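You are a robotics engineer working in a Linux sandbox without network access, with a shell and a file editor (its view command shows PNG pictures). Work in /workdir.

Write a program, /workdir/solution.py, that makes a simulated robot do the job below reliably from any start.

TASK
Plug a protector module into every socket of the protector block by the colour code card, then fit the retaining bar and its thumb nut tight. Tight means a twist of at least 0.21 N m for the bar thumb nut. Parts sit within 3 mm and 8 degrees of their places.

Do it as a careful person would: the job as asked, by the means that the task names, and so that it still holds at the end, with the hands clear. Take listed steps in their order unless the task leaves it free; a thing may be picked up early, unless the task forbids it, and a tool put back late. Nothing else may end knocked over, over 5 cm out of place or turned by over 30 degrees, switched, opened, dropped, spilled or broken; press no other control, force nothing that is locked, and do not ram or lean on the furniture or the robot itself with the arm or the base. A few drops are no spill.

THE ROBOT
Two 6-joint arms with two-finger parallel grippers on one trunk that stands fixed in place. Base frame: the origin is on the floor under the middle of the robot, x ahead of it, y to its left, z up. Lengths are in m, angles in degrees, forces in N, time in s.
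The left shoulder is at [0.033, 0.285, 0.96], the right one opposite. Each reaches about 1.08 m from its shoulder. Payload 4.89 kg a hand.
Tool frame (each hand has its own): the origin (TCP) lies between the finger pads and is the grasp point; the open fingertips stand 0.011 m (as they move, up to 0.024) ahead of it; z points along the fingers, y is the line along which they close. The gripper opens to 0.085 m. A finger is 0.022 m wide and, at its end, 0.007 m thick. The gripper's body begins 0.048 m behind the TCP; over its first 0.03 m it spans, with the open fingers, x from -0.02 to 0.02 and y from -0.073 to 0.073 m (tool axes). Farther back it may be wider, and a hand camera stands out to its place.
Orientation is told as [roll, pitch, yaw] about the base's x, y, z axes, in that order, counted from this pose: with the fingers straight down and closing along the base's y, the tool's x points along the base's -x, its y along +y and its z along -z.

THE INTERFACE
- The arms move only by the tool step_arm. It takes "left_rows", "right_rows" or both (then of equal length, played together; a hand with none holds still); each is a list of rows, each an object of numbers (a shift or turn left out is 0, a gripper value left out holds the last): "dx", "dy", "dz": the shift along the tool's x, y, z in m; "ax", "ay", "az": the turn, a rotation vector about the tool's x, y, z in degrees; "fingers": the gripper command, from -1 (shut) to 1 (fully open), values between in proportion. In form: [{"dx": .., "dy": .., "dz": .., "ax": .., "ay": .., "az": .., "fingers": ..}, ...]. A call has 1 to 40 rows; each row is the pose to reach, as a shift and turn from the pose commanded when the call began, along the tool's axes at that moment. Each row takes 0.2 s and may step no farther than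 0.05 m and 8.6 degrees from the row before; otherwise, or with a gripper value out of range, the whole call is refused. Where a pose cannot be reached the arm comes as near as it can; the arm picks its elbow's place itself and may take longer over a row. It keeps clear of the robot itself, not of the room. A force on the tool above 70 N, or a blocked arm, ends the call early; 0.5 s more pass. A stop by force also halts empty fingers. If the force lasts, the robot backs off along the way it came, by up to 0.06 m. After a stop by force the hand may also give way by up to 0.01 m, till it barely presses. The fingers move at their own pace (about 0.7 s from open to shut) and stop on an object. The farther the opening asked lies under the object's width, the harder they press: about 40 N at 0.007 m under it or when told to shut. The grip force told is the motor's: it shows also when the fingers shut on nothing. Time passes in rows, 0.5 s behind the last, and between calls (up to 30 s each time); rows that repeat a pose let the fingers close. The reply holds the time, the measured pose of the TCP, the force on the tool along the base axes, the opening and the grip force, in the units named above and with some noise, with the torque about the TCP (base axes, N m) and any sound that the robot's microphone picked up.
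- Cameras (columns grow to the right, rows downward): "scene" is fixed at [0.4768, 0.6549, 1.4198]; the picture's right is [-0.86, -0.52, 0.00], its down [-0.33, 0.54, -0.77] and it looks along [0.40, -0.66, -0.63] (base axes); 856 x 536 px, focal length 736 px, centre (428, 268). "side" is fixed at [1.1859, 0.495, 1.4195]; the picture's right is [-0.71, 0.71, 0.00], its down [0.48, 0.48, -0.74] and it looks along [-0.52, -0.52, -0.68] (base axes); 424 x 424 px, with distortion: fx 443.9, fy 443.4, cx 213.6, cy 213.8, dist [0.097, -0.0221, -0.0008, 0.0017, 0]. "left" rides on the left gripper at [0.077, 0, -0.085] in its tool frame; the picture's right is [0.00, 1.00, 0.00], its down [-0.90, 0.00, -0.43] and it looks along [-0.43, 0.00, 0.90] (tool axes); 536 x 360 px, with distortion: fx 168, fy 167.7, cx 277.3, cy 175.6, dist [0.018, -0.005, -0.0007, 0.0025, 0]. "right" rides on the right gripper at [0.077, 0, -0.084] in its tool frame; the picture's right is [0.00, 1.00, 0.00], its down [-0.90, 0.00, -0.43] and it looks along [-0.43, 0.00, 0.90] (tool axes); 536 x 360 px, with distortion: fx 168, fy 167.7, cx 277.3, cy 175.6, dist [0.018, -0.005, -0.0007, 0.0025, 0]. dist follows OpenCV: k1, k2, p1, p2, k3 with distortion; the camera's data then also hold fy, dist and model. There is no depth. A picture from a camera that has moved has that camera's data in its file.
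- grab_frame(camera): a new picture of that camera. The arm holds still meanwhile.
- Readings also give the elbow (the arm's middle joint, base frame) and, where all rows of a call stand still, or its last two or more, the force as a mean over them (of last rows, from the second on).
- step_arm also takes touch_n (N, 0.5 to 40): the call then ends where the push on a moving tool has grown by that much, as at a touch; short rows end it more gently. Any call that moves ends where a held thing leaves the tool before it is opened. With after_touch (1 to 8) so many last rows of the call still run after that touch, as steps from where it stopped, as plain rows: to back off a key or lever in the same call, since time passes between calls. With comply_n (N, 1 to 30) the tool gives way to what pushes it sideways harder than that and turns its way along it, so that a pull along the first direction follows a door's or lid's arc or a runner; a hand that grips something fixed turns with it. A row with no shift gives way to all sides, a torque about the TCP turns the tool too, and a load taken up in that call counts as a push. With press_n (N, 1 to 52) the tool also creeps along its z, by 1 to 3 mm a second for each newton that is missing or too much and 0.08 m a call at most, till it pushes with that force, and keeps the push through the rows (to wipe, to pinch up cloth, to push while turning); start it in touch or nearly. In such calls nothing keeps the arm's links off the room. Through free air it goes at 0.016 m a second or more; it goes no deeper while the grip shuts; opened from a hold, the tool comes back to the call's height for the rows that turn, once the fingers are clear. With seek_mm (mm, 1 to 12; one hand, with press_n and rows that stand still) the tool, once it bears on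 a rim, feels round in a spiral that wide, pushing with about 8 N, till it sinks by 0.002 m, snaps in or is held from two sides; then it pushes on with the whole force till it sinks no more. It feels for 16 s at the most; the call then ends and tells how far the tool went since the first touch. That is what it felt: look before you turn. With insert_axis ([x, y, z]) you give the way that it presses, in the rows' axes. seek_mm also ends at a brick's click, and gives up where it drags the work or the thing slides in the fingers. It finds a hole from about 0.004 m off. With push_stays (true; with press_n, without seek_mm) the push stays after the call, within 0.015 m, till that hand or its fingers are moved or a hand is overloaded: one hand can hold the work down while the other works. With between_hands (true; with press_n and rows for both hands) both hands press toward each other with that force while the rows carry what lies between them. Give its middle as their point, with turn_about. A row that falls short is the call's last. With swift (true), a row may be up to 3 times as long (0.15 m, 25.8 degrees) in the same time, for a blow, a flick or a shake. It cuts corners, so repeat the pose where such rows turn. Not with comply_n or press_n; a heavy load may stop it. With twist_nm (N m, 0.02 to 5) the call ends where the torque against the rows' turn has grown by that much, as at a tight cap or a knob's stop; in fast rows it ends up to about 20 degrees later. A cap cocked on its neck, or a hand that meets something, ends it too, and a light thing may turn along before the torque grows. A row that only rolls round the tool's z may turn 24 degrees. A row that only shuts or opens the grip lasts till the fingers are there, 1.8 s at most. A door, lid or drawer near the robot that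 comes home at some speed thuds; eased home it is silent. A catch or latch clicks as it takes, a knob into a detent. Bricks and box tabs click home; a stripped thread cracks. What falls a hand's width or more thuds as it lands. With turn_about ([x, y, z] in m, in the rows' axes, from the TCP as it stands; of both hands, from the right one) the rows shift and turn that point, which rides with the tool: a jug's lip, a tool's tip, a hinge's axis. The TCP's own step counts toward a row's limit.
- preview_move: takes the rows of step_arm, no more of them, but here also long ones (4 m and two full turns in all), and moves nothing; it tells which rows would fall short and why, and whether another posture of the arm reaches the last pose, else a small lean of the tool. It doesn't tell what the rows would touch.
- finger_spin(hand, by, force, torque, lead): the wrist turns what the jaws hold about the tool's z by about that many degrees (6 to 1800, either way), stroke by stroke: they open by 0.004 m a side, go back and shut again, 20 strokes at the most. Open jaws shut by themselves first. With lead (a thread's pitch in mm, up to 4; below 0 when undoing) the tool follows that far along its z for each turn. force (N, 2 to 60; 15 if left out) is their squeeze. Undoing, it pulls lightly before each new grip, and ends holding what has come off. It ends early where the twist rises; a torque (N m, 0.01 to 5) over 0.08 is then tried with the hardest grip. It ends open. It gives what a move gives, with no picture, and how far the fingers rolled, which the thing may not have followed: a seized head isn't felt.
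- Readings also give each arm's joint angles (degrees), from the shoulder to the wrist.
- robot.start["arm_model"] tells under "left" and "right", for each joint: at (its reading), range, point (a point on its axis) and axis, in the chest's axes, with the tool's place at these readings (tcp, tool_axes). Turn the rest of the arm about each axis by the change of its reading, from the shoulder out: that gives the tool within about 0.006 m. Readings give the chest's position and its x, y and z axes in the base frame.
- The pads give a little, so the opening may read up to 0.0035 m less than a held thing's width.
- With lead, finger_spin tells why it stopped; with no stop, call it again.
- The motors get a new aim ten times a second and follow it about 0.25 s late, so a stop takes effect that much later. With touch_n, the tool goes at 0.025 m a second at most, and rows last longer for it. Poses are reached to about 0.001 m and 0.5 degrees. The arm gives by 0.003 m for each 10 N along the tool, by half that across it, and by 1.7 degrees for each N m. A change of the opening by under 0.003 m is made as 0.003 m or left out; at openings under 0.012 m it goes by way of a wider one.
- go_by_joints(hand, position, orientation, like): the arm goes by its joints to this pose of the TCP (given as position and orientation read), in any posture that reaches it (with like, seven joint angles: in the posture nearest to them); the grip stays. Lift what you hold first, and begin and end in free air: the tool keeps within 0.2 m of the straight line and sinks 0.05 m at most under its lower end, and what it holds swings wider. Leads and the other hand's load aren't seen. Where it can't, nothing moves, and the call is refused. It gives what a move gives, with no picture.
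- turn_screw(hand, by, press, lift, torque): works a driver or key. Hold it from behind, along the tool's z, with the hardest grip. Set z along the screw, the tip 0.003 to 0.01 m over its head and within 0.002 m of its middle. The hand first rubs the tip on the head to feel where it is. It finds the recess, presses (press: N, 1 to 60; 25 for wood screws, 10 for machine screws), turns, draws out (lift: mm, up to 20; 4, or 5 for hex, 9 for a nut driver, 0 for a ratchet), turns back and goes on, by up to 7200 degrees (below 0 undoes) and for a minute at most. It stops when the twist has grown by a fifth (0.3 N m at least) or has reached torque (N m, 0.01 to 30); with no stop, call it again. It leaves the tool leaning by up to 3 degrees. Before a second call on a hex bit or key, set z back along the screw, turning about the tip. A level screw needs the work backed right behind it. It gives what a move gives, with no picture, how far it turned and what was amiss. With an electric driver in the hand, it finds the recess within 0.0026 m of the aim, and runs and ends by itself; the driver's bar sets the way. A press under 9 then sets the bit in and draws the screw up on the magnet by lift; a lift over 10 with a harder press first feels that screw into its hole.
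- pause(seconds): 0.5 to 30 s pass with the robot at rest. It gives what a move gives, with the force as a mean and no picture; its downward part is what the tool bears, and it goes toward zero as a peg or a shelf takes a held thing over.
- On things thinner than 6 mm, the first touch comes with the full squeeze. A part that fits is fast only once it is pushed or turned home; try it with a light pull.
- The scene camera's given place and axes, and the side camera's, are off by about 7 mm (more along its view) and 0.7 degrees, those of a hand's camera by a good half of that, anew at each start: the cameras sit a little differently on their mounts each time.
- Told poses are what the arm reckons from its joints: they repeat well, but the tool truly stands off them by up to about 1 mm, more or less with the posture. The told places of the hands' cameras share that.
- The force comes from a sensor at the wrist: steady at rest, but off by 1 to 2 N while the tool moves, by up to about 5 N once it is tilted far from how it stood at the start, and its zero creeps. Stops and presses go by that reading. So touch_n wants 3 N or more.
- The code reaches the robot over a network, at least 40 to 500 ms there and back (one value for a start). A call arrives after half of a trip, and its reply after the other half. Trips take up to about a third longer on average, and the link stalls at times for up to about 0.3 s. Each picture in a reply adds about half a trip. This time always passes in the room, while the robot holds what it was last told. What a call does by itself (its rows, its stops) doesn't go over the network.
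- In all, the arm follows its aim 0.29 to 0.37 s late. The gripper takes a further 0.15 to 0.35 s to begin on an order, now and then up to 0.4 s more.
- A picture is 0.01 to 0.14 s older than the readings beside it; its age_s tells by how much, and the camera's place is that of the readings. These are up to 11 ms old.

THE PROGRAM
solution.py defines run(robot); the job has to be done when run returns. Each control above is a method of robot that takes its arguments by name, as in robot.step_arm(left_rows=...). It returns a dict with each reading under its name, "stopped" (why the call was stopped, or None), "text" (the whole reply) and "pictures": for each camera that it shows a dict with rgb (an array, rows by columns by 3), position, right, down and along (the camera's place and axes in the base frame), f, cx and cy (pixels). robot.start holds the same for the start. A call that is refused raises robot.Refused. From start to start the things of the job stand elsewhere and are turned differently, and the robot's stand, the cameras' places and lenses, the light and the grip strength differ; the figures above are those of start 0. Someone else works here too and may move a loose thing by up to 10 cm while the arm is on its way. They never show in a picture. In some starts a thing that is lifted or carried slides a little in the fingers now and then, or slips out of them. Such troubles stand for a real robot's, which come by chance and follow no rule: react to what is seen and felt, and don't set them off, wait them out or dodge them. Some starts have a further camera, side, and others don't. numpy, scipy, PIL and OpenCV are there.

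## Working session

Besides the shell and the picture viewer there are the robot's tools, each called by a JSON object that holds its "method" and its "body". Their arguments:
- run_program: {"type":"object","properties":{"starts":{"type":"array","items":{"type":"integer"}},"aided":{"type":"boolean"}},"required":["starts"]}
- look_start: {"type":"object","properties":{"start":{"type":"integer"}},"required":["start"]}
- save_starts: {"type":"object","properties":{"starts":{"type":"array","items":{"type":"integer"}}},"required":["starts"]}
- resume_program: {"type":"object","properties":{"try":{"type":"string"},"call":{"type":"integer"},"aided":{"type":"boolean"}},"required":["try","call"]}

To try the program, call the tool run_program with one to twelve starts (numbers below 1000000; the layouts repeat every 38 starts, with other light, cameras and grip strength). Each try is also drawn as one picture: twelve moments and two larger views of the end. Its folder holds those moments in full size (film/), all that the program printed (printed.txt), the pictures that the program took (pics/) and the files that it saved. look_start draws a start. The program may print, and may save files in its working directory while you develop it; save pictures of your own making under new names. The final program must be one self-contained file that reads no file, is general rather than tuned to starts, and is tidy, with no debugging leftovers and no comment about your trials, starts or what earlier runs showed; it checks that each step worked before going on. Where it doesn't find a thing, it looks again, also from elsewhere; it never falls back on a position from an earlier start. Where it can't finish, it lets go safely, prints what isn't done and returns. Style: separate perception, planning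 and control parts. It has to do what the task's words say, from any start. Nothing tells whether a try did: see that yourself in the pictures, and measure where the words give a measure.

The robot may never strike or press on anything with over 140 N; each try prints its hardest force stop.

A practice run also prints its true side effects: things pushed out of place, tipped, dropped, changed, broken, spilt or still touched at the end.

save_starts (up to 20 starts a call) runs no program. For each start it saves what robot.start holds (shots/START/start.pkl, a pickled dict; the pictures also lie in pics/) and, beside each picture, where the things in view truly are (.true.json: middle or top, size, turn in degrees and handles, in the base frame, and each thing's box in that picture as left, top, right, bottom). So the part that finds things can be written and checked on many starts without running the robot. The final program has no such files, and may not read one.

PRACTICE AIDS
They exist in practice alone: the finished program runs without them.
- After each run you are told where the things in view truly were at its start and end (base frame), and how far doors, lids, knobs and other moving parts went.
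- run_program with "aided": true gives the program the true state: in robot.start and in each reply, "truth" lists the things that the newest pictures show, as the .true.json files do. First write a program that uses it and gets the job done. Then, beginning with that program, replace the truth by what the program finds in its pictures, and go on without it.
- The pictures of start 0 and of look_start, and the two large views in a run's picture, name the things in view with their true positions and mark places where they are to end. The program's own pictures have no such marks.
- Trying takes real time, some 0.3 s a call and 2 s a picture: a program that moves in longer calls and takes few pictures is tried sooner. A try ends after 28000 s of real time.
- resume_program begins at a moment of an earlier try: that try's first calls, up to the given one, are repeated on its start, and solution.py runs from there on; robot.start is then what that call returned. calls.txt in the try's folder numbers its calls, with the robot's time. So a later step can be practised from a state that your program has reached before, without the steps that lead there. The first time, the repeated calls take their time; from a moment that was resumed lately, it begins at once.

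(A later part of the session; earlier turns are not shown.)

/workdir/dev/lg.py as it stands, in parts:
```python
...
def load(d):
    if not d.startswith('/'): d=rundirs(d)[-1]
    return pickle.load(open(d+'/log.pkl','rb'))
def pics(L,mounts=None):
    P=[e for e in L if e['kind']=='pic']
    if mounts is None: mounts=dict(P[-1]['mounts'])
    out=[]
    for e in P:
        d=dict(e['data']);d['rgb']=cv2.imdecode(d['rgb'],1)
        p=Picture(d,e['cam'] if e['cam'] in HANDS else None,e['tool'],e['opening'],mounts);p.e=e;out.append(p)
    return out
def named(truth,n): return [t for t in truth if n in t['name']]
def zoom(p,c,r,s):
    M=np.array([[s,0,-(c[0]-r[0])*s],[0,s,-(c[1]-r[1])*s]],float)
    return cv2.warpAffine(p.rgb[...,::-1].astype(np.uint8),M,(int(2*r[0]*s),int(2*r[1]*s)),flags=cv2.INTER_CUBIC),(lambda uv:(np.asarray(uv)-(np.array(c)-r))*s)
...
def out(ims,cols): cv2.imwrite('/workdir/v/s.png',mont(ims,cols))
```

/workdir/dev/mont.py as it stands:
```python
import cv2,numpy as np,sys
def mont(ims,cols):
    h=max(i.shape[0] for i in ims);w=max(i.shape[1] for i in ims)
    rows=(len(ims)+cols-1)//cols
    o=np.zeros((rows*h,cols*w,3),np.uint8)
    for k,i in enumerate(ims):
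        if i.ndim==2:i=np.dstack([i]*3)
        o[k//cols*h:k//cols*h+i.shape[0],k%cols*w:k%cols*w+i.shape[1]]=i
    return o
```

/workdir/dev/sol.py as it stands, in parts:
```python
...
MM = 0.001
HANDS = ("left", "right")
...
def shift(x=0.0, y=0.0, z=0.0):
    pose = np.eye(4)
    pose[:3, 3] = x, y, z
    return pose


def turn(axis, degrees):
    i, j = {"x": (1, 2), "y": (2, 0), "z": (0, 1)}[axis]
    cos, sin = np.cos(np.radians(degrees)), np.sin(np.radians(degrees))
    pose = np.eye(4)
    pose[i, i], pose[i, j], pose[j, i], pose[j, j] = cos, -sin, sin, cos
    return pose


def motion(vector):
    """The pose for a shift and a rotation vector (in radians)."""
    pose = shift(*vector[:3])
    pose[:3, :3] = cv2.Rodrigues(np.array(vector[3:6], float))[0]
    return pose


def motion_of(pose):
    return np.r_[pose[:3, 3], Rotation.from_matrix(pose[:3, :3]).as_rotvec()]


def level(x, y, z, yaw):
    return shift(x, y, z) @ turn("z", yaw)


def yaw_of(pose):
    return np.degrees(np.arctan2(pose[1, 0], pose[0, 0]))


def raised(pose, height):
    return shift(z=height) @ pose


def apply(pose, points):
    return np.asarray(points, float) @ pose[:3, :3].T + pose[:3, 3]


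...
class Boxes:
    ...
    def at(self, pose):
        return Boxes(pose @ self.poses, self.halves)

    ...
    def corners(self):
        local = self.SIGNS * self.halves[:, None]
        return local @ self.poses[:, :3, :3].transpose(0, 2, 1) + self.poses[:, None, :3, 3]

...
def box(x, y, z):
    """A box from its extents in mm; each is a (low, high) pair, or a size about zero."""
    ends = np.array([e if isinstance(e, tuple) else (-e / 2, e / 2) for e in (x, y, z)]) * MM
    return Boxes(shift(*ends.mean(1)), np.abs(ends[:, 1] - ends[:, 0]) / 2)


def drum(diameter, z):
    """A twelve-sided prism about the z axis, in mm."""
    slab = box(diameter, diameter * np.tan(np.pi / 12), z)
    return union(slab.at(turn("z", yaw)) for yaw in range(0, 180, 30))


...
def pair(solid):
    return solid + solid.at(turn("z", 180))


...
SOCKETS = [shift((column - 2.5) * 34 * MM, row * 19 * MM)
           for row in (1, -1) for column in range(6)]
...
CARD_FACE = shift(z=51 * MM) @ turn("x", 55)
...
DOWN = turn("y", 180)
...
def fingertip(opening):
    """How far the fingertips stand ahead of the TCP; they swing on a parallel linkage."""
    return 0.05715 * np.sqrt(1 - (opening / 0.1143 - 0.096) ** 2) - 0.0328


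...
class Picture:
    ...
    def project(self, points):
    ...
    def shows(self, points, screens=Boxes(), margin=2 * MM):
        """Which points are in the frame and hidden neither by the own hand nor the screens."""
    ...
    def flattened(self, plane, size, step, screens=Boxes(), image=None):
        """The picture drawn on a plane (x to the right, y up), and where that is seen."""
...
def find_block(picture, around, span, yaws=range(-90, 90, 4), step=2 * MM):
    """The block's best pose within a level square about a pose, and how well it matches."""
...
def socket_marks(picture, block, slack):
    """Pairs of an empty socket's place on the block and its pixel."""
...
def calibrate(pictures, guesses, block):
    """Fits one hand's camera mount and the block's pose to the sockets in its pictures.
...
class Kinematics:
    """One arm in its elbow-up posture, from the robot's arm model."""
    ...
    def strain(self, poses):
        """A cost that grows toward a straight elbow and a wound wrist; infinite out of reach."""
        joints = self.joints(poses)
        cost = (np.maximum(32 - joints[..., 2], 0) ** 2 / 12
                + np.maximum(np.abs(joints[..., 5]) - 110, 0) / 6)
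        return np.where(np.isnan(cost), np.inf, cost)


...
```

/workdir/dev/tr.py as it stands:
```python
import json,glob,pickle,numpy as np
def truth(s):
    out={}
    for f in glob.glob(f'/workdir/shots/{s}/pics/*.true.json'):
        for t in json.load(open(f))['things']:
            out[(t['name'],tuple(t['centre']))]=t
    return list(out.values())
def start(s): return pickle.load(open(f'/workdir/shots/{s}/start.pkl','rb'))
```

```bash
cd /workdir/dev; cat > t.py <<'E'
from lg import *
ims=[]
for s in (0,4):
    L=load(f'008_start{s}');P=pics(L)
    b=named(L[0]['start']['truth'],'protector block')[0];B=level(*b['centre'][:2],0.764,b['yaw'])
    for h in HANDS[:1]:
        Q=[p for p in P[2:] if p.hand==h]
        G=[find_block(p,B,0.3,[0],MM)[1] for p in Q]
        C,n=calibrate(Q,G,B);print(s,h,n,(C-B)[:3,3]*1000,yaw_of(inv(B)@C),motion_of(inv(Q[0].told)@Q[0].pose)*1000)
        for p in Q[:4]:
            im,f=zoom(p,(p.centre[0]-(55 if p.opening>.06 else 0),222),(70,52),5.7)
            for sg in(-1,1):
                i,t=p.opening/2*sg,fingertip(p.opening)
                for x in(-.011,.011):
                    for z in (t,t-.0375):
                        for y in (i,i+sg*.0075): cv2.circle(im,tuple(np.round(f(p.project(apply(p.tool,[x,y,z])))).astype(int)),2,(0,0,255),-1)
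            im=(255*(im/255.)**.55).astype(np.uint8)
            ims.append(im);print(p.opening)
out(ims[:4]+ims[5:7],2)
E
python3 t.py
```

```text
0 left 2 [-12.93 -12.72  11.83] -0.1425494441595265 [ -6.93  -5.42  -8.47 -15.52  -5.63  -1.48]
0.085
0.04
0.02
0.0
4 left 5 [-0.13 -0.64  0.29] -0.18077581688182962 [ 3.49 -0.17  2.74  3.62  2.28  4.35]
0.085
0.0403
0.0195
0.0
```

View /workdir/v/s.png

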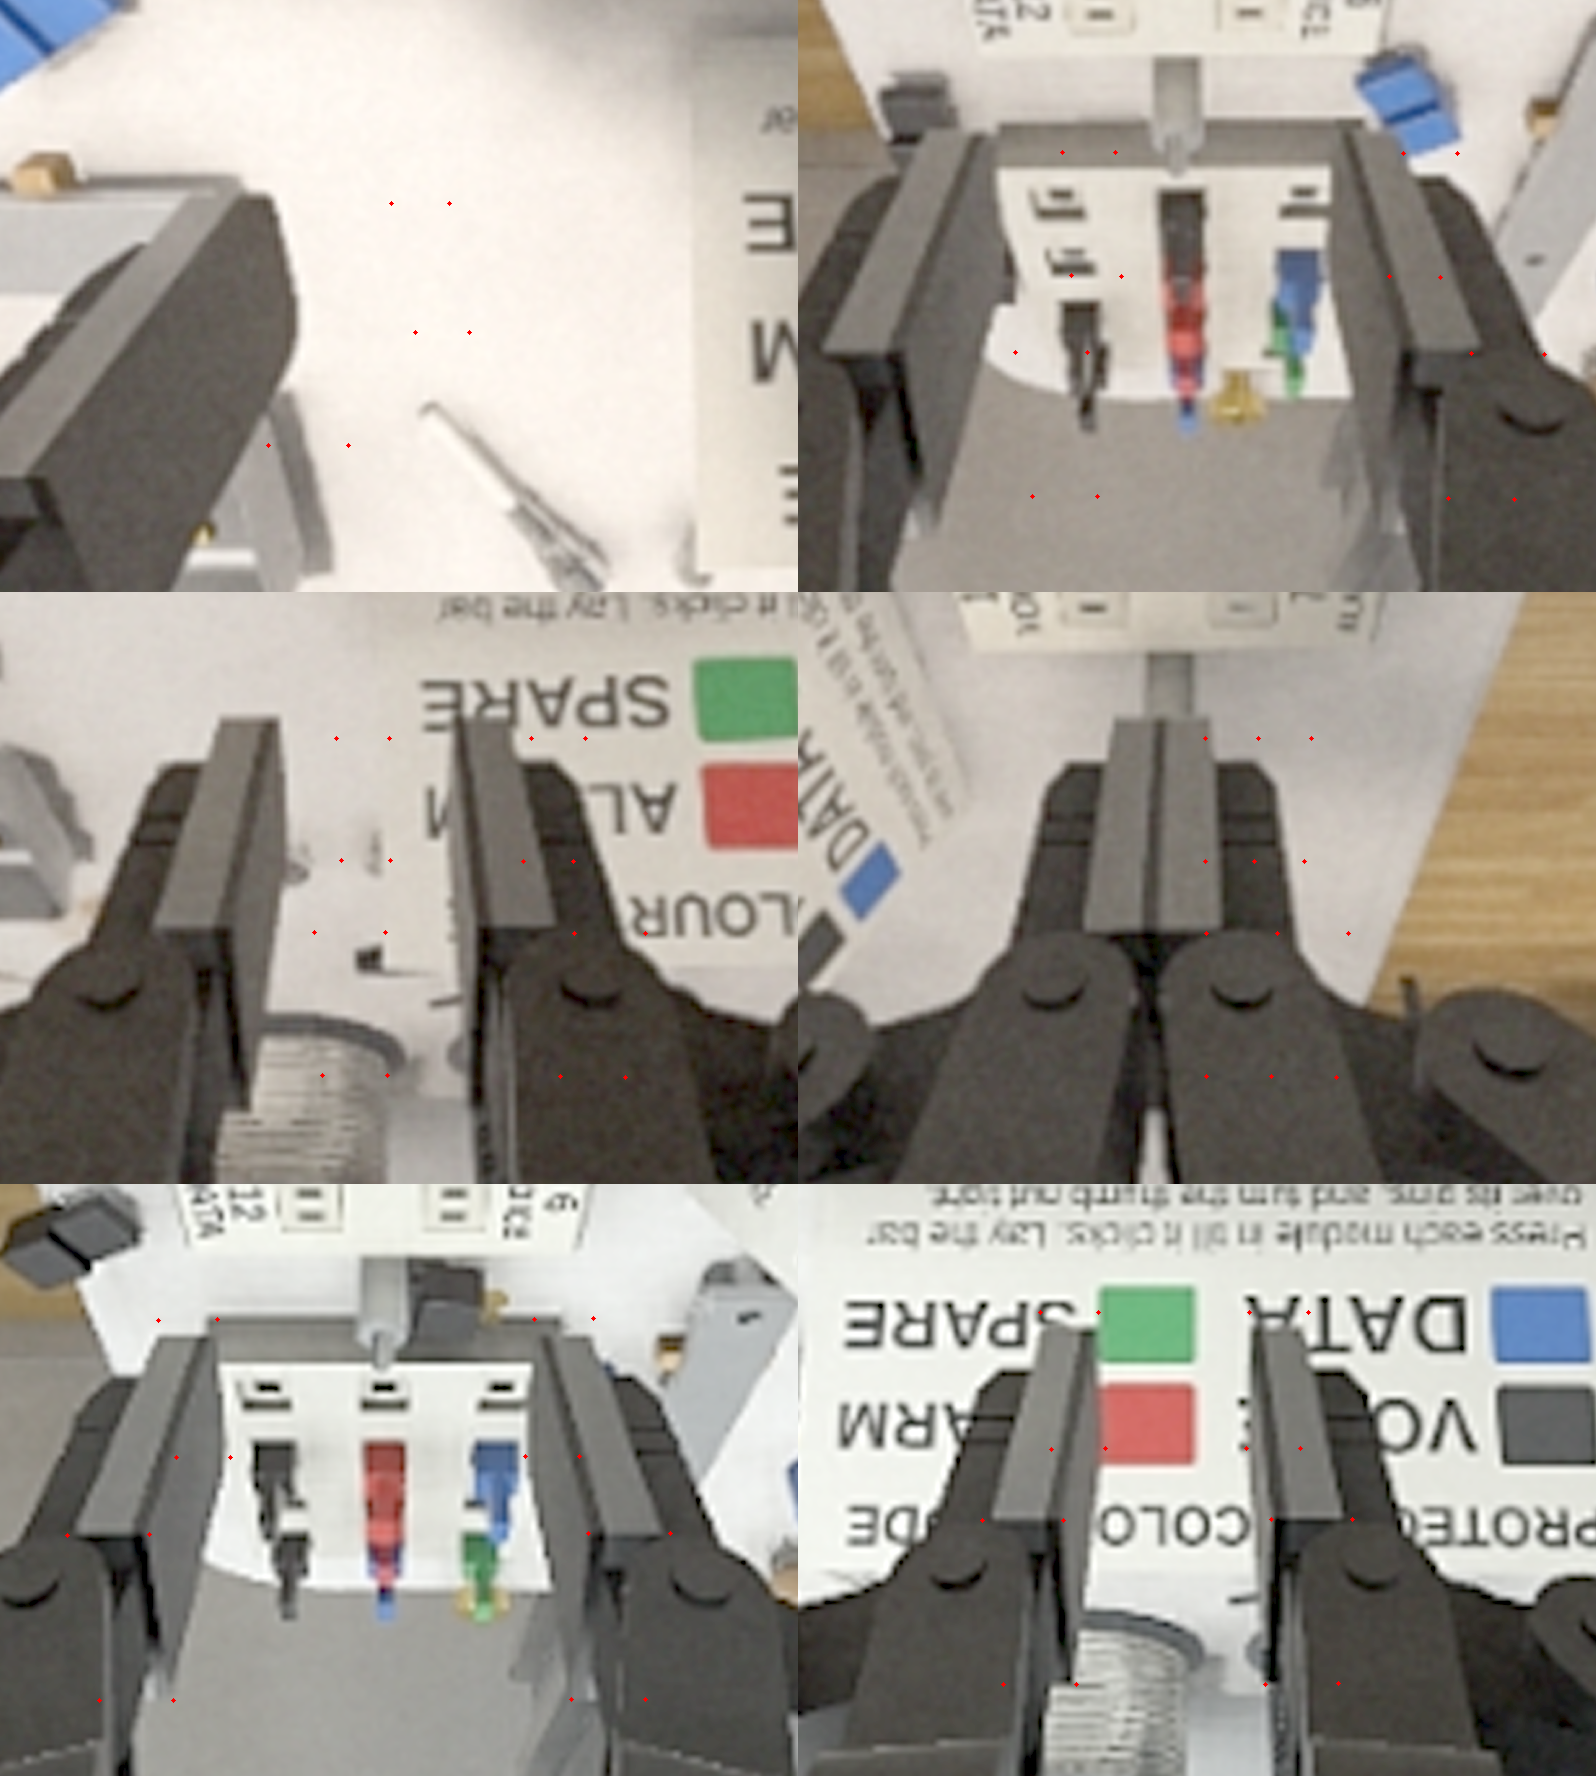

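```bash
cd /workdir/dev; cat >> lg.py <<'E'
def true_mount(Q,B):
    h=Q[0].hand;M=Q[0].mounts;told=M[h].copy()
    for slack in (9,3):
        marks=[socket_marks(p,B,slack*MM) for p in Q]
        V=[(p,*map(np.array,zip(*m))) for p,m in zip(Q,marks) if len(m)>=3]
        def f(v):
            M[h]=told@motion(v[:6]);return np.r_[np.concatenate([p.project(apply(B,a)+v[6:])-b for p,a,b in V]).ravel()/.3,v[6:]/.0005]
        r=least_squares(f,np.zeros(9),x_scale=.005,loss='soft_l1');e=f(r.x)
    return r.x*1000,np.median(abs(e))*.3,len(e)//2
def grid(im,step,every=10):
    H,W=im.shape[:2];im=np.ascontiguousarray(np.clip(im,0,255).astype(np.uint8))
    for x in range(-200,201,every):
        for y in range(-200,201,every):
            cv2.circle(im,(int(round((W-1)/2+x*MM/step)),int(round((H-1)/2-y*MM/step))),2 if x%50==0 and y%50==0 else 1,(0,0,255),-1)
    return im
E
cat > t.py <<'E'
from lg import *
ims=[]
L=load('007_start4');P=pics(L);T=L[0]['start']['truth']
b=named(T,'protector block')[0];B=level(*b['centre'][:2],0.764,b['yaw'])
print(true_mount(P[:5],B),true_mount(P[5:10],B))
st=.35*MM
fl=lambda p,T,size:grid(p.flattened(T,size,st,image=p.rgb[...,::-1])[0],st)
ims.append(fl(P[0],B,(.28,.16)));ims.append(fl(P[6],B,(.28,.16)))
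h=named(P[11].e['truth'],'holder')[0];H=level(*h['centre'][:2],.76,h['yaw'])
ims.append(fl(P[11],H,(.28,.16)));ims.append(fl(P[-1],H,(.28,.16)))
c=[t for p in P for t in named(p.e['truth'],'card')][0];print(c)
C=level(*c['centre'][:2],.74,c['yaw'])@CARD_FACE
ims.append(fl(P[2],C,(.28,.16)))
r=named(T,'retaining bar')[0];R=level(*r['centre'][:2],.756,r['yaw']);ims.append(fl(P[13],R,(.28,.16)))
out(ims,2)
E
python3 t.py
```

```text
(array([ 0.37,  0.06,  0.31,  0.88, -4.16,  6.32, -0.08, -0.69,  1.21]), np.float64(0.1046013431239885), 53) (array([-0.26,  0.56,  0.64,  3.67,  5.57, -9.82,  0.13, -0.19,  0.94]), np.float64(0.10337460175512093), 50)
{'name': 'colour code card', 'centre': [0.906, 0.115, 0.79], 'size': [0.22, 0.071, 0.101], 'yaw': -90.0, 'tilt': 0, 'foot_top_z': [0.74, 0.841]}
```

View /workdir/v/s.png

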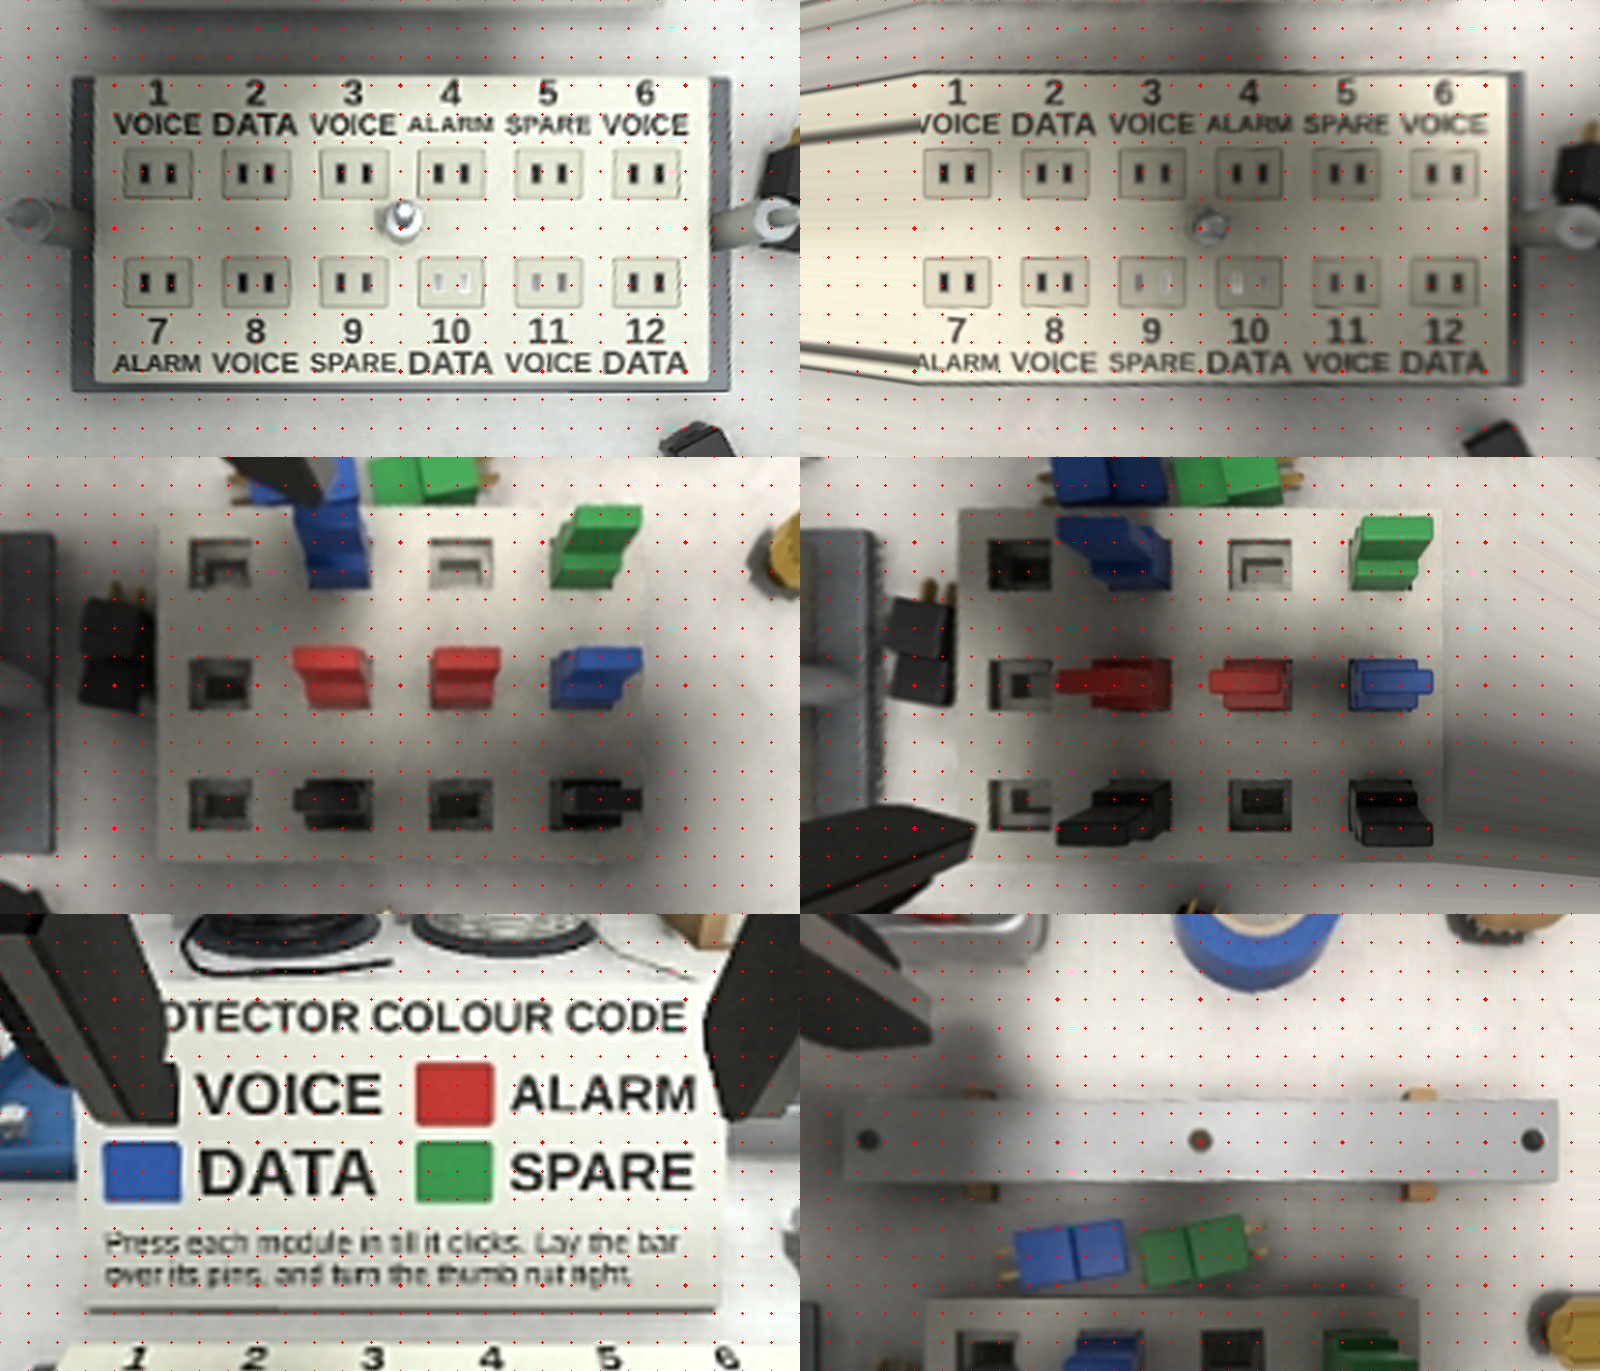

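```bash
cd /workdir/dev; cat > t.py <<'E'
from lg import *
ims=[]
MOD=box(20,16,(0,20))+box(19,7,(20,38))+pair(box((3.5,5.5),5,(-9,0)))
NUT=drum(28,(15,25))+drum(14,(0,15))
POST=lambda x:(drum(12,(-20,21))+drum(5,(21,36 if x==0 else 33))).at(shift(x*MM))
def ring(im,f,p,T,d,z,col=(0,0,255)):
    a=np.linspace(0,2*np.pi,16,endpoint=False)
    for uv in f(p.project(apply(T,np.c_[d/2*np.cos(a),d/2*np.sin(a),z+0*a]*MM))): cv2.circle(im,tuple(np.round(uv).astype(int)),1,col,-1)
def tile(p,c,r=.03):
    R=r/norm(c-p.eye)*p.focal[0]*1.15
    im,f=zoom(p,p.project(c),(R,R),200/R);return np.ascontiguousarray((255*(im/255.)**.7).astype(np.uint8)),f
for run in('007_start4','007_start19'):
  L=load(run);P=pics(L);T=L[0]['start']['truth']
  b=named(T,'protector block')[0];B=level(*b['centre'][:2],0.764,b['yaw'])
  true_mount(P[:5],B);o=true_mount(P[5:10],B)[0][6:]*MM
  n=named(T,'nut')[0];N=level(*n['centre'][:2],.74,0);N[:3,3]+=o
  c=apply(N,[0,0,.012]);V=[p for p in P if p.shows(c[None])[0]]
  V.sort(key=lambda p:norm(c-p.eye)/(.2+norm((c-p.eye)[:2])/norm(c-p.eye))**2)
  for p in V[:3]:
    im,f=tile(p,c,.022)
    for d,z in((28,25),(28,15),(14,0)):ring(im,f,p,N,d,z)
    ims.append(im)
  for x in (116,0):
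    X=B@shift(x*MM);X[:3,3]+=o;c=apply(X,[0,0,.02]);V=[p for p in P if p.shows(c[None])[0]]
    V.sort(key=lambda p:norm(c-p.eye)/(.2+norm((c-p.eye)[:2])/norm(c-p.eye)))
    p=V[0];im,f=tile(p,c,.025)
    for d,z in((12,21),(6,36),(12,0)):ring(im,f,p,X,d,z)
    ims.append(im)
  U=[t for t in named(P[-1].e['truth'],'protector module') if t['tilt']==0]
  C=sorted([(norm(np.array(t['centre'])-p.eye),i,j) for i,t in enumerate(U) for j,p in enumerate(P) if p.shows(np.array([t['centre']]))[0] and abs(p.project(t['centre'])-p.centre).max()<130])
  for d,i,j in C[:3]:
    t,p=U[i],P[j];M=level(*t['centre'][:2],.754,t['yaw']);M[:3,3]+=o;im,f=tile(p,apply(M,[0,0,.02]),.025)
    for uv in f(p.project(MOD.at(M).corners()[:2].reshape(-1,3))): cv2.circle(im,tuple(np.round(uv).astype(int)),2,(0,255,255),-1)
    ims.append(im)
out(ims,4)
E
python3 t.py
```

```text
(no output)
```

View /workdir/v/s.png

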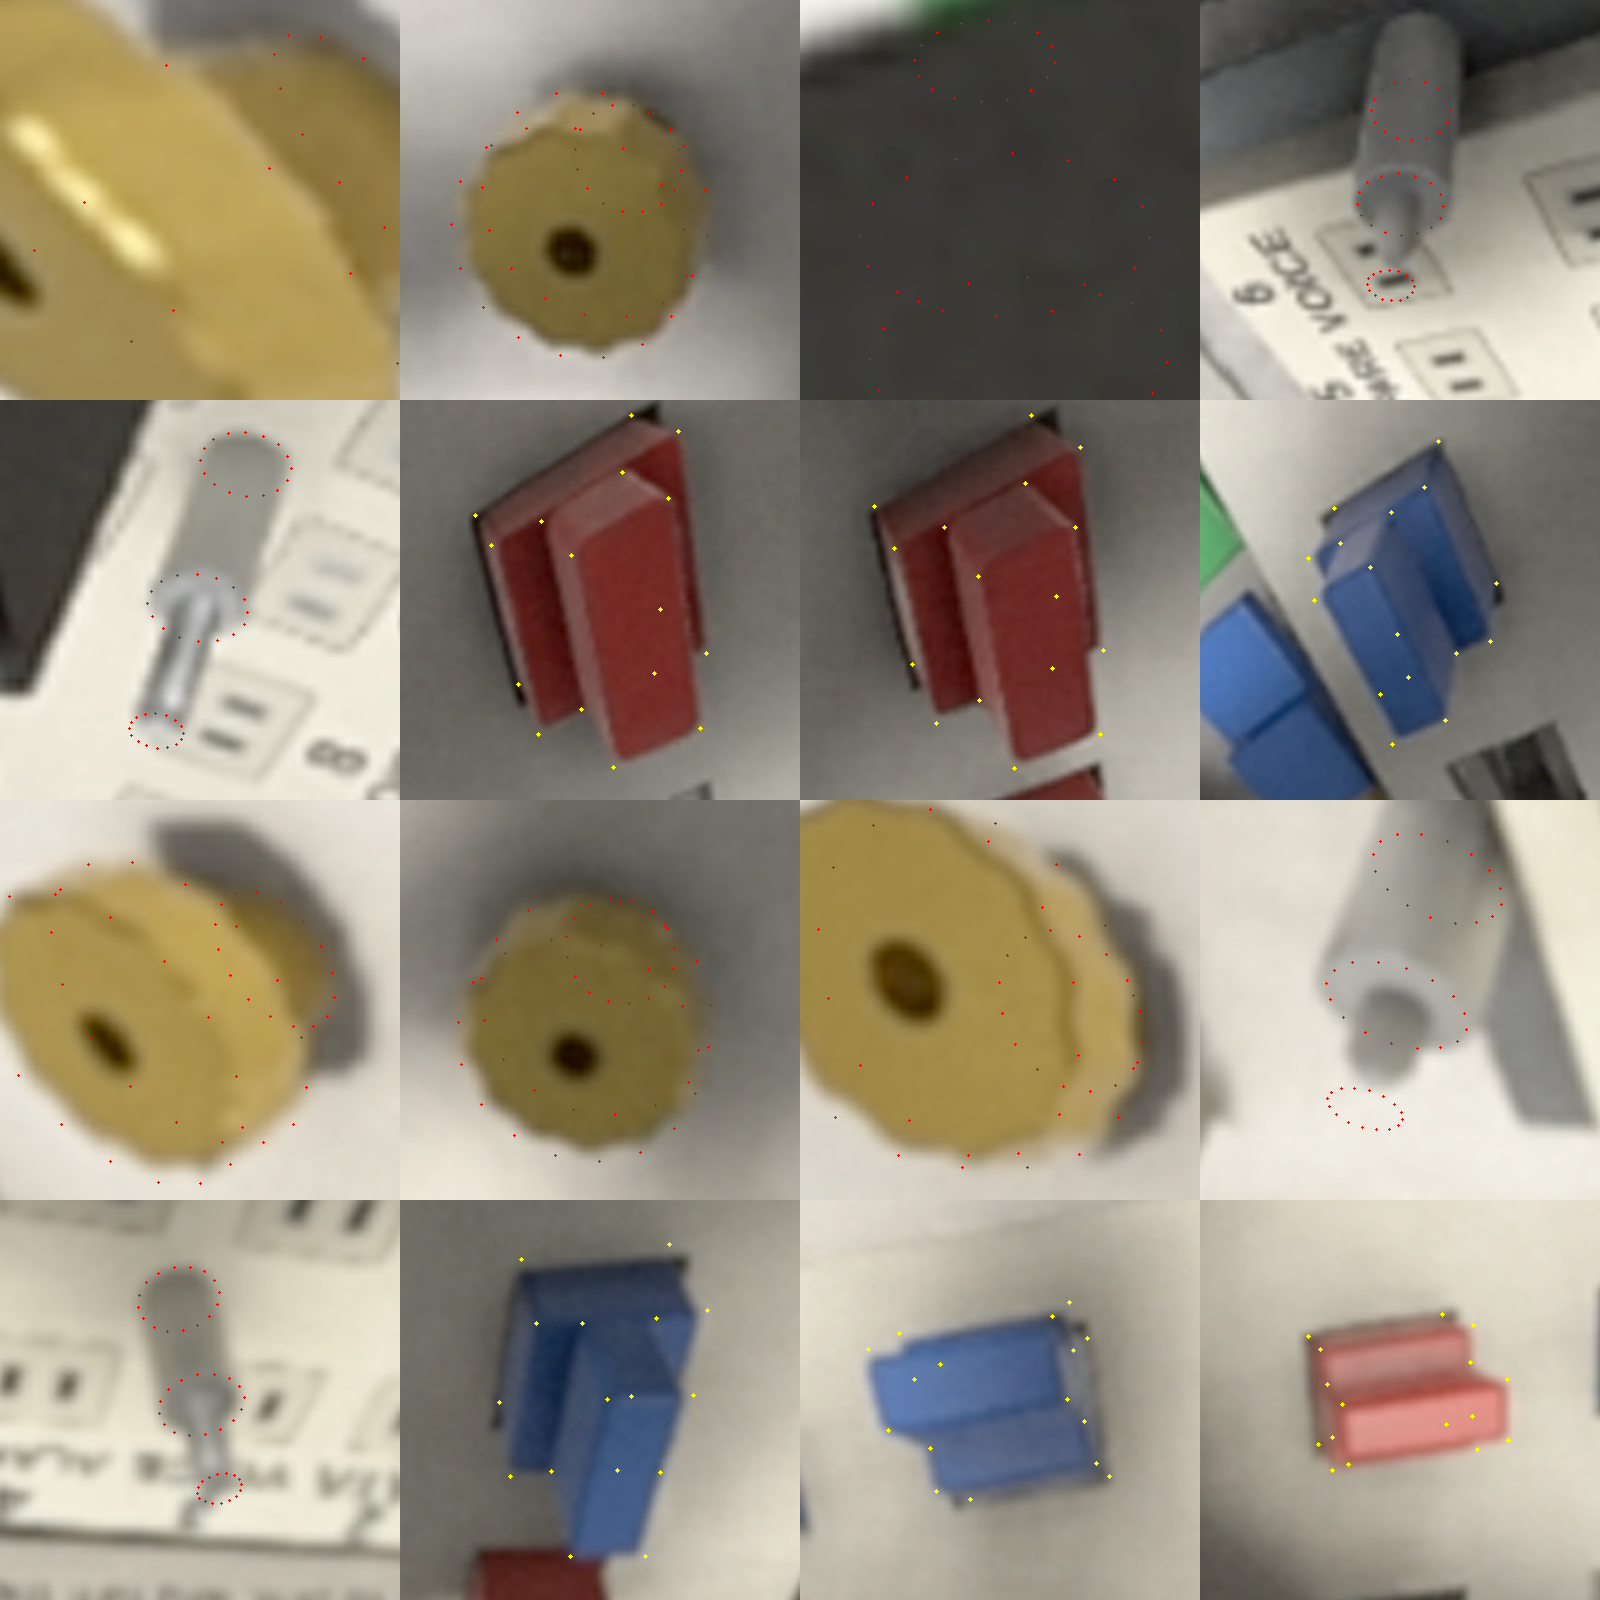

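```bash
cd /workdir; head -c 3500 runs/004_start0/printed.txt; echo; echo ------; head -c 2500 runs/005_start1/printed.txt; cd dev; cat > t.py <<'E'
from lg import *
import tr
for s in range(38):
    T=tr.truth(s);S=tr.start(s);K={h:Kinematics(S['arm_model'][h],np.array(S['chest position'])) for h in HANDS}
    b=named(T,'protector block')[0];B=level(*b['centre'][:2],0.764,b['yaw'])
    hs=named(T,'holder')
    if not hs: print(s,'no holder',b['centre']);continue
    H=level(*hs[0]['centre'][:2],.754,hs[0]['yaw'])
    def need(h,M):
        for k,t in enumerate((0,10,20,30,40)):
            for sg in(1,-1):
                for fl in(0,180):
                    G=M@shift(z=.022)@turn('y',t*sg)@turn('z',fl)@DOWN@shift(z=-.0245)
                    if np.isfinite(K[h].strain(np.array([G,raised(G,.05)]))).all(): return str(k)
        return '-'
    PK=[shift(x*.042,y*.042) for y in(1,0,-1) for x in(-1.5,-.5,.5,1.5)]
    o=[''.join(need(h,B@k) for k in SOCKETS)+' '+''.join(need(h,H@k) for k in PK) for h in HANDS]
    if set(''.join(o))-set('0 '):print('%2d'%s,np.array(b['centre'][:2]),'L',o[0],' R',o[1])
E
python3 t.py
```

```text
------
 0 [0.78 0.15] L 000000000000 011200010000  R 332100221000 000000000000
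 1 [0.78 0.06] L 000000000000 234-11230012  R 100000000000 000000000000
2 no holder [0.833, 0.205, 0.77]
3 no holder [0.769, 0.187, 0.77]
 4 [0.78 0.1 ] L 000000000000 122300120001  R 221000100000 000000000000
5 no holder [0.833, 0.105, 0.77]
 6 [0.86 0.21] L 000000000000 34--12330012  R ---------443 332110000000
 7 [0.78 0.2 ] L 000000000000 000100000000  R -43211332100 000000000000
 8 [0.73 0.1 ] L 000000000000 001200010000  R 100000000000 000000000000
 9 [0.78 0.2 ] L 000000000000 001100000000  R -43211332100 000000000000
10 [0.83 0.1 ] L 000000000000 4---234-0123  R 432210321000 000000000000
11 [0.87 0.18] L 000000000000 ----34--1234  R ----43--4322 210000000000
12 no holder [0.833, 0.105, 0.77]
13 no holder [0.833, 0.155, 0.77]
14 no holder [0.783, 0.105, 0.77]
15 no holder [0.833, 0.105, 0.77]
16 [0.83 0.2 ] L 000000000000 012300120000  R ---432-43321 100000000000
17 no holder [0.883, 0.105, 0.77]
18 [0.78 0.1 ] L 000000000000 012300120001  R 221000110000 000000000000
19 [0.88 0.26] L 000000000000 344-00120000  R -----------4 432121101000
20 no holder [0.833, 0.205, 0.77]
21 no holder [0.869, 0.322, 0.77]
22 [0.73 0.06] L 000000000000 012300120001  R 000000000000 000000000000
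23 no holder [0.733, 0.105, 0.77]
24 [0.88 0.1 ] L 000012000000 4---234-1234  R ---432443211 210000000000
25 [0.78 0.15] L 000000000000 012300120001  R 332100221000 000000000000
26 no holder [0.883, 0.255, 0.77]
27 no holder [0.883, 0.105, 0.77]
28 [0.83 0.06] L 000001000000 34--223-0123  R 321100210000 000000000000
29 no holder [0.733, 0.255, 0.77]
30 no holder [0.863, 0.164, 0.77]
31 [0.88 0.15] L 000001000000 4---234-0123  R ----43--4322 221000000000
32 no holder [0.833, 0.255, 0.77]
33 no holder [0.883, 0.105, 0.77]
34 no holder [0.883, 0.105, 0.77]
35 [0.88 0.2 ] L 000000000000 34--12330012  R ---------443 332110000000
36 [0.88 0.06] L 001123000001 ----4---234-  R -43321332100 000000000000
37 [0.88 0.15] L 000001000000 ----234-0123  R ----43--4322 332111000000
```

```bash
cd /workdir; ls runs/004_start0 runs/005_start1 runs/006_start1; for f in runs/00[345]*/{out,log}.txt; do [ -f $f ] && echo $f && wc $f; done; cut -c1-150 runs/004_start0/out.txt | head -70
```

```text
runs/004_start0:
calls.txt
film
film.png
log.pkl
out.txt
pics
printed.txt
solution.py

runs/005_start1:
calls.txt
film
film.png
log.pkl
out.txt
pics
printed.txt
solution.py

runs/006_start1:
calls.txt
film
film.png
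log.pkl
out.txt
pics
printed.txt
solution.py
runs/004_start0/out.txt
  32  841 5505 runs/004_start0/out.txt
runs/005_start1/out.txt
  110  2587 14626 runs/005_start1/out.txt
0 t=2.8 [0.8494, 0.155, 0.9002] [0.1, 0.1, 0.0] err [-0.6  0.   0.2] F [0.1, 0.0, 0.1] M [-0.03, 0.01, -0.02] w 0.0852 0.1 None {"left joints allow a 
1.9959290027618408 1.1592483520507812 [9.3, 52.6, 0.0, 48.5, 101.0, 90.1, 9.3] [ 7.70471886e-02 -9.52927085e-04 -8.42674472e-02  1.00000000e+00]
1 t=4.4 [0.8297, 0.1553, 0.8299] [0.0, -0.1, 0.0] err [-0.3  0.3 -0.1] F [-0.3, -0.2, 0.1] M [0.03, -0.04, 0.0] w 0.0852 0.1 None {"left joints allow 
1.0137953758239746 0.9715783596038818 [9.5, 52.8, 0.0, 58.9, 111.8, 90.0, 9.5] [ 0.07665258 -0.001      -0.08453391  1.        ]
2 t=8.0 [0.7828, 0.1801, 0.8303] [-0.2, 0.1, 90.2] err [-0.2  0.1  0.3] F [0.2, -0.2, 0.0] M [0.02, 0.03, 0.0] w 0.0852 0.1 None {"left joints allow a
2.581164598464966 1.3395555019378662 [8.2, 45.6, 0.0, 72.6, 118.4, 89.9, 98.4] [ 7.78465395e-02  1.76035168e-04 -8.45653907e-02  1.00000000e+00]
3 t=13.9 [0.7833, 0.1005, 0.8303] [0.1, 0.3, -90.2] err [0.3 0.5 0.3] F [0.1, 0.4, 0.1] M [-0.05, 0.03, 0.0] w 0.0852 0.1 None {"left joints allow a t
3.6967623233795166 1.3408474922180176 [14.2, 49.5, 0.0, 65.2, 114.8, 90.3, -76.0] [ 7.55411265e-02 -5.14828942e-04 -8.44066535e-02  1.00000000e+00]
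4 t=17.5 [0.8099, 0.1552, 0.8399] [0.0, -29.8, -0.1] err [-0.1  0.2 -0.1] F [-0.1, 0.0, 0.6] M [-0.02, 0.03, 0.03] w 0.0852 0.1 None {"left joints all
2.3066132068634033 3.29378604888916 [11.5, 43.8, 0.0, 88.9, 162.0, 95.6, 9.9] [ 7.69181939e-02 -8.89890660e-04 -8.46154214e-02  1.00000000e+00]
5 t=19.9 [0.8098, 0.1203, 0.8502] [24.8, -0.2, -0.2] err [-0.2  0.3  0.2] F [-0.3, 0.8, -1.1] M [-0.04, -0.04, -0.06] w 0.0852 0.0 None {"left joints 
1.3409628868103027 5.5471577644348145 [19.1, 58.1, 0.0, 46.7, 96.5, 113.5, 20.7] [ 7.69053134e-02 -9.96182662e-04 -8.50282917e-02  1.00000000e+00]
6 t=25.7 [0.8602, -0.0994, 0.9203] [-0.1, 0.1, 0.0] err [0.2 0.6 0.3] F [-1.1, -0.6, -0.1] M [0.08, -0.17, 0.01] w 0.0852 0.2 None {"right joints allo
1.8972115516662598 2.7592360973358154 [12.9, 58.1, 0.0, 35.1, 93.1, 90.1, 12.9] [ 7.69473633e-02 -8.47245010e-04 -8.43644799e-02  1.00000000e+00]
7 t=27.5 [0.8298, -0.0999, 0.83] [0.0, 0.0, 0.0] err [-0.2  0.1  0. ] F [0.2, 0.3, -0.1] M [-0.05, 0.02, 0.0] w 0.0852 0.1 None {"right joints allow a
1.1114115715026855 1.2942373752593994 [13.3, 55.9, 0.0, 53.0, 108.9, 90.0, 13.3] [ 7.68e-02 -9.00e-04 -8.44e-02  1.00e+00]
8 t=31.2 [0.7824, -0.0703, 0.8301] [-0.1, -0.1, 89.9] err [-0.6 -0.3  0.1] F [0.2, -0.3, 0.1] M [0.04, 0.02, 0.0] w 0.0852 0.1 None {"right joints all
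2.5706591606140137 2.30714750289917 [16.2, 51.2, 0.0, 62.1, 113.4, 89.9, -73.7] [ 7.76517592e-02 -4.83677276e-04 -8.47349418e-02  1.00000000e+00]
9 t=34.8 [0.7405, -0.0123, 0.8193] [0.0, -0.1, -0.2] err [ 0.5 -0.3 -0.7] F [-0.4, 0.1, 0.3] M [-0.02, -0.07, 0.0] w 0.0852 0.0 None {"right joints al
2.8778133392333984 1.3489997386932373 [21.2, 50.5, 0.0, 65.0, 115.6, 90.0, 21.4] [ 7.69508854e-02 -3.69128615e-04 -8.50344341e-02  1.00000000e+00]
10 t=38.5 [0.8057, -0.2105, 0.8199] [0.0, -0.3, 90.0] err [-0.3 -0.5 -0.1] F [-0.7, 1.3, -0.4] M [-0.19, -0.1, 0.0] w 0.0852 0.0 None {"right joints a
2.4975366592407227 1.7262928485870361 [5.6, 48.0, 0.0, 69.8, 117.9, 89.7, -84.3] [ 7.74575404e-02  2.00000000e-04 -8.47067260e-02  1.00000000e+00]
11 t=42.2 [0.9499, -0.0904, 0.8297] [-0.1, -19.8, -0.3] err [-0.1 -0.4 -0.3] F [-0.4, -0.2, -0.2] M [0.03, -0.08, 0.01] w 0.0852 0.1 None {"right join
2.664743185043335 1.0932013988494873 [13.4, 66.6, 0.0, 38.8, 124.7, 94.7, 12.9] [ 7.69385574e-02 -7.76231580e-04 -8.44536905e-02  1.00000000e+00]
{'stopped': None, 'text': 'taken', 'taken': ''}
 t=46.0 [0.7824, -0.0368, 0.8397] [0.1, 0.0, 89.9] err [-0.6  0.2 -0.3] F [-0.1, 0.0, -0.9] M [-0.01, -0.03, 0.01] w 0.03 0.0 None {"right joints allo
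 t=47.4 [0.783, -0.0369, 0.7968] [0.1, 0.0, 89.8] err [ 0.   0.1 -0.2] F [-0.1, 0.5, -0.1] M [-0.08, -0.04, 0.01] w 0.03 0.0 None {"right joints allow
grip t=49.5 [0.7832, -0.0367, 0.799] [0.1, 0.0, 89.8] err [0.2 0.3 2. ] F [-1.5, 0.0, 2.4] M [-0.02, -0.11, -0.01] w 0.0072 39.8 None {"right joints a
 t=51.1 [0.783, -0.0368, 0.8691] [0.1, 0.0, 89.8] err [ 0.   0.2 -0.9] F [0.3, 0.9, -0.3] M [-0.13, 0.03, -0.01] w 0.0068 39.4 None {"right joints all
{'name': 'protector module', 'centre': [0.783, -0.037, 0.839], 'size': [0.02, 0.016, 0.047], 'yaw': -90.0, 'tilt': 0, 'foot_top_z': [0.816, 0.863]}
 t=52.7 [0.7599, -0.0, 0.8996] [0.1, 0.0, 89.8] err [-0.1 -0.  -0.4] F [0.2, -0.6, -0.2] M [0.08, 0.01, 0.0] w 0.0068 39.5 None {"right joints allow a
 t=57.9 [0.7602, 0.0702, 0.9604] [0.0, -54.7, -90.2] err [0.2 0.2 0.4] F [2.1, -1.6, 1.5] M [0.28, 0.19, -0.24] w 0.0852 0.1 None {"left joints allow 
```

```bash
cd /workdir; sed -e 's/M \[[^]]*\]//' -e 's/err \[[^]]*\]//' -e 's/{.*//' runs/005_start1/out.txt | cut -c1-130 | sed -n 5,26p
```

```text
(4, 0, 0) t=18.9 [0.7686, -0.0291, 0.8185] [-0.3, -0.1, 90.0]  F [0.2, 0.0, 0.0]  w 0.0068 30.6 stopped in row 6 (right hand): the
    ([0.768, -0.029, 0.788], -90.0, 1, [0.764, 0.811])
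(3, 0, 0) t=22.6 [0.7668, -0.0299, 0.8185] [0.2, 0.1, 90.0]  F [-0.1, -0.4, 1.1]  w 0.0068 30.4 stopped in row 7 (right hand): the
    ([0.766, -0.03, 0.788], -90.0, 1, [0.764, 0.811])
(2, 0, 0) t=26.4 [0.7665, -0.0298, 0.8182] [0.2, 0.1, 90.0]  F [-1.2, -0.6, 0.3]  w 0.0068 30.8 stopped in row 6 (right hand): the
    ([0.766, -0.03, 0.787], -90.0, 1, [0.764, 0.811])
(0, 5, 0) t=30.1 [0.7639, -0.0253, 0.8187] [-0.3, -0.1, 90.0]  F [-0.2, -0.6, 0.6]  w 0.0068 30.6 stopped in row 6 (right hand): t
    ([0.764, -0.025, 0.788], -90.0, 0, [0.764, 0.811])
(0, 3, 0) t=33.7 [0.7632, -0.0264, 0.8185] [0.2, 0.0, 90.0]  F [0.4, -0.1, 1.4]  w 0.0068 30.5 stopped in row 6 (right hand): the 
    ([0.763, -0.027, 0.788], -90.0, 1, [0.764, 0.811])
(0, 2, 0) t=37.5 [0.7645, -0.0281, 0.8186] [-0.3, -0.1, 90.0]  F [-0.2, -0.6, 0.6]  w 0.0068 30.6 stopped in row 6 (right hand): t
    ([0.764, -0.028, 0.788], -90.0, 0, [0.764, 0.811])
(0, 0, 12) t=41.6 [0.7643, -0.03, 0.8187] [0.2, 0.0, 102.0]  F [0.3, 0.0, 1.1]  w 0.0068 30.7 stopped in row 7 (right hand): the f
    ([0.764, -0.03, 0.788], -78.0, 0, [0.764, 0.811])
(0, 0, 6) t=45.3 [0.7637, -0.0302, 0.818] [0.1, 0.0, 96.3]  F [0.0, 0.5, 0.7]  w 0.0068 30.8 stopped in row 6 (right hand): the fo
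    ([0.763, -0.03, 0.787], -84.0, 0, [0.764, 0.811])
(1, 0, 0) t=49.3 [0.765, -0.03, 0.8174] [0.0, 0.0, 89.8]  F [1.0, -0.4, 1.4]  w 0.0068 30.5 stopped in row 8 (right hand): the for
    ([0.764, -0.03, 0.786], -90.0, 0, [0.763, 0.81])
(0, 1, 0) t=53.3 [0.7644, -0.0299, 0.8178] [0.0, 0.1, 89.8]  F [-0.4, -0.4, 0.2]  w 0.0068 30.3 stopped in row 7 (right hand): the
    ([0.764, -0.03, 0.787], -90.0, 0, [0.763, 0.81])
(0, 0, 0) t=57.3 [0.7644, -0.0295, 0.8171] [-0.1, 0.0, 90.3]  F [-0.1, -0.2, 1.7]  w 0.0068 31.0 stopped in row 7 (right hand): th
    ([0.764, -0.03, 0.786], -90.0, 1, [0.762, 0.81])
```

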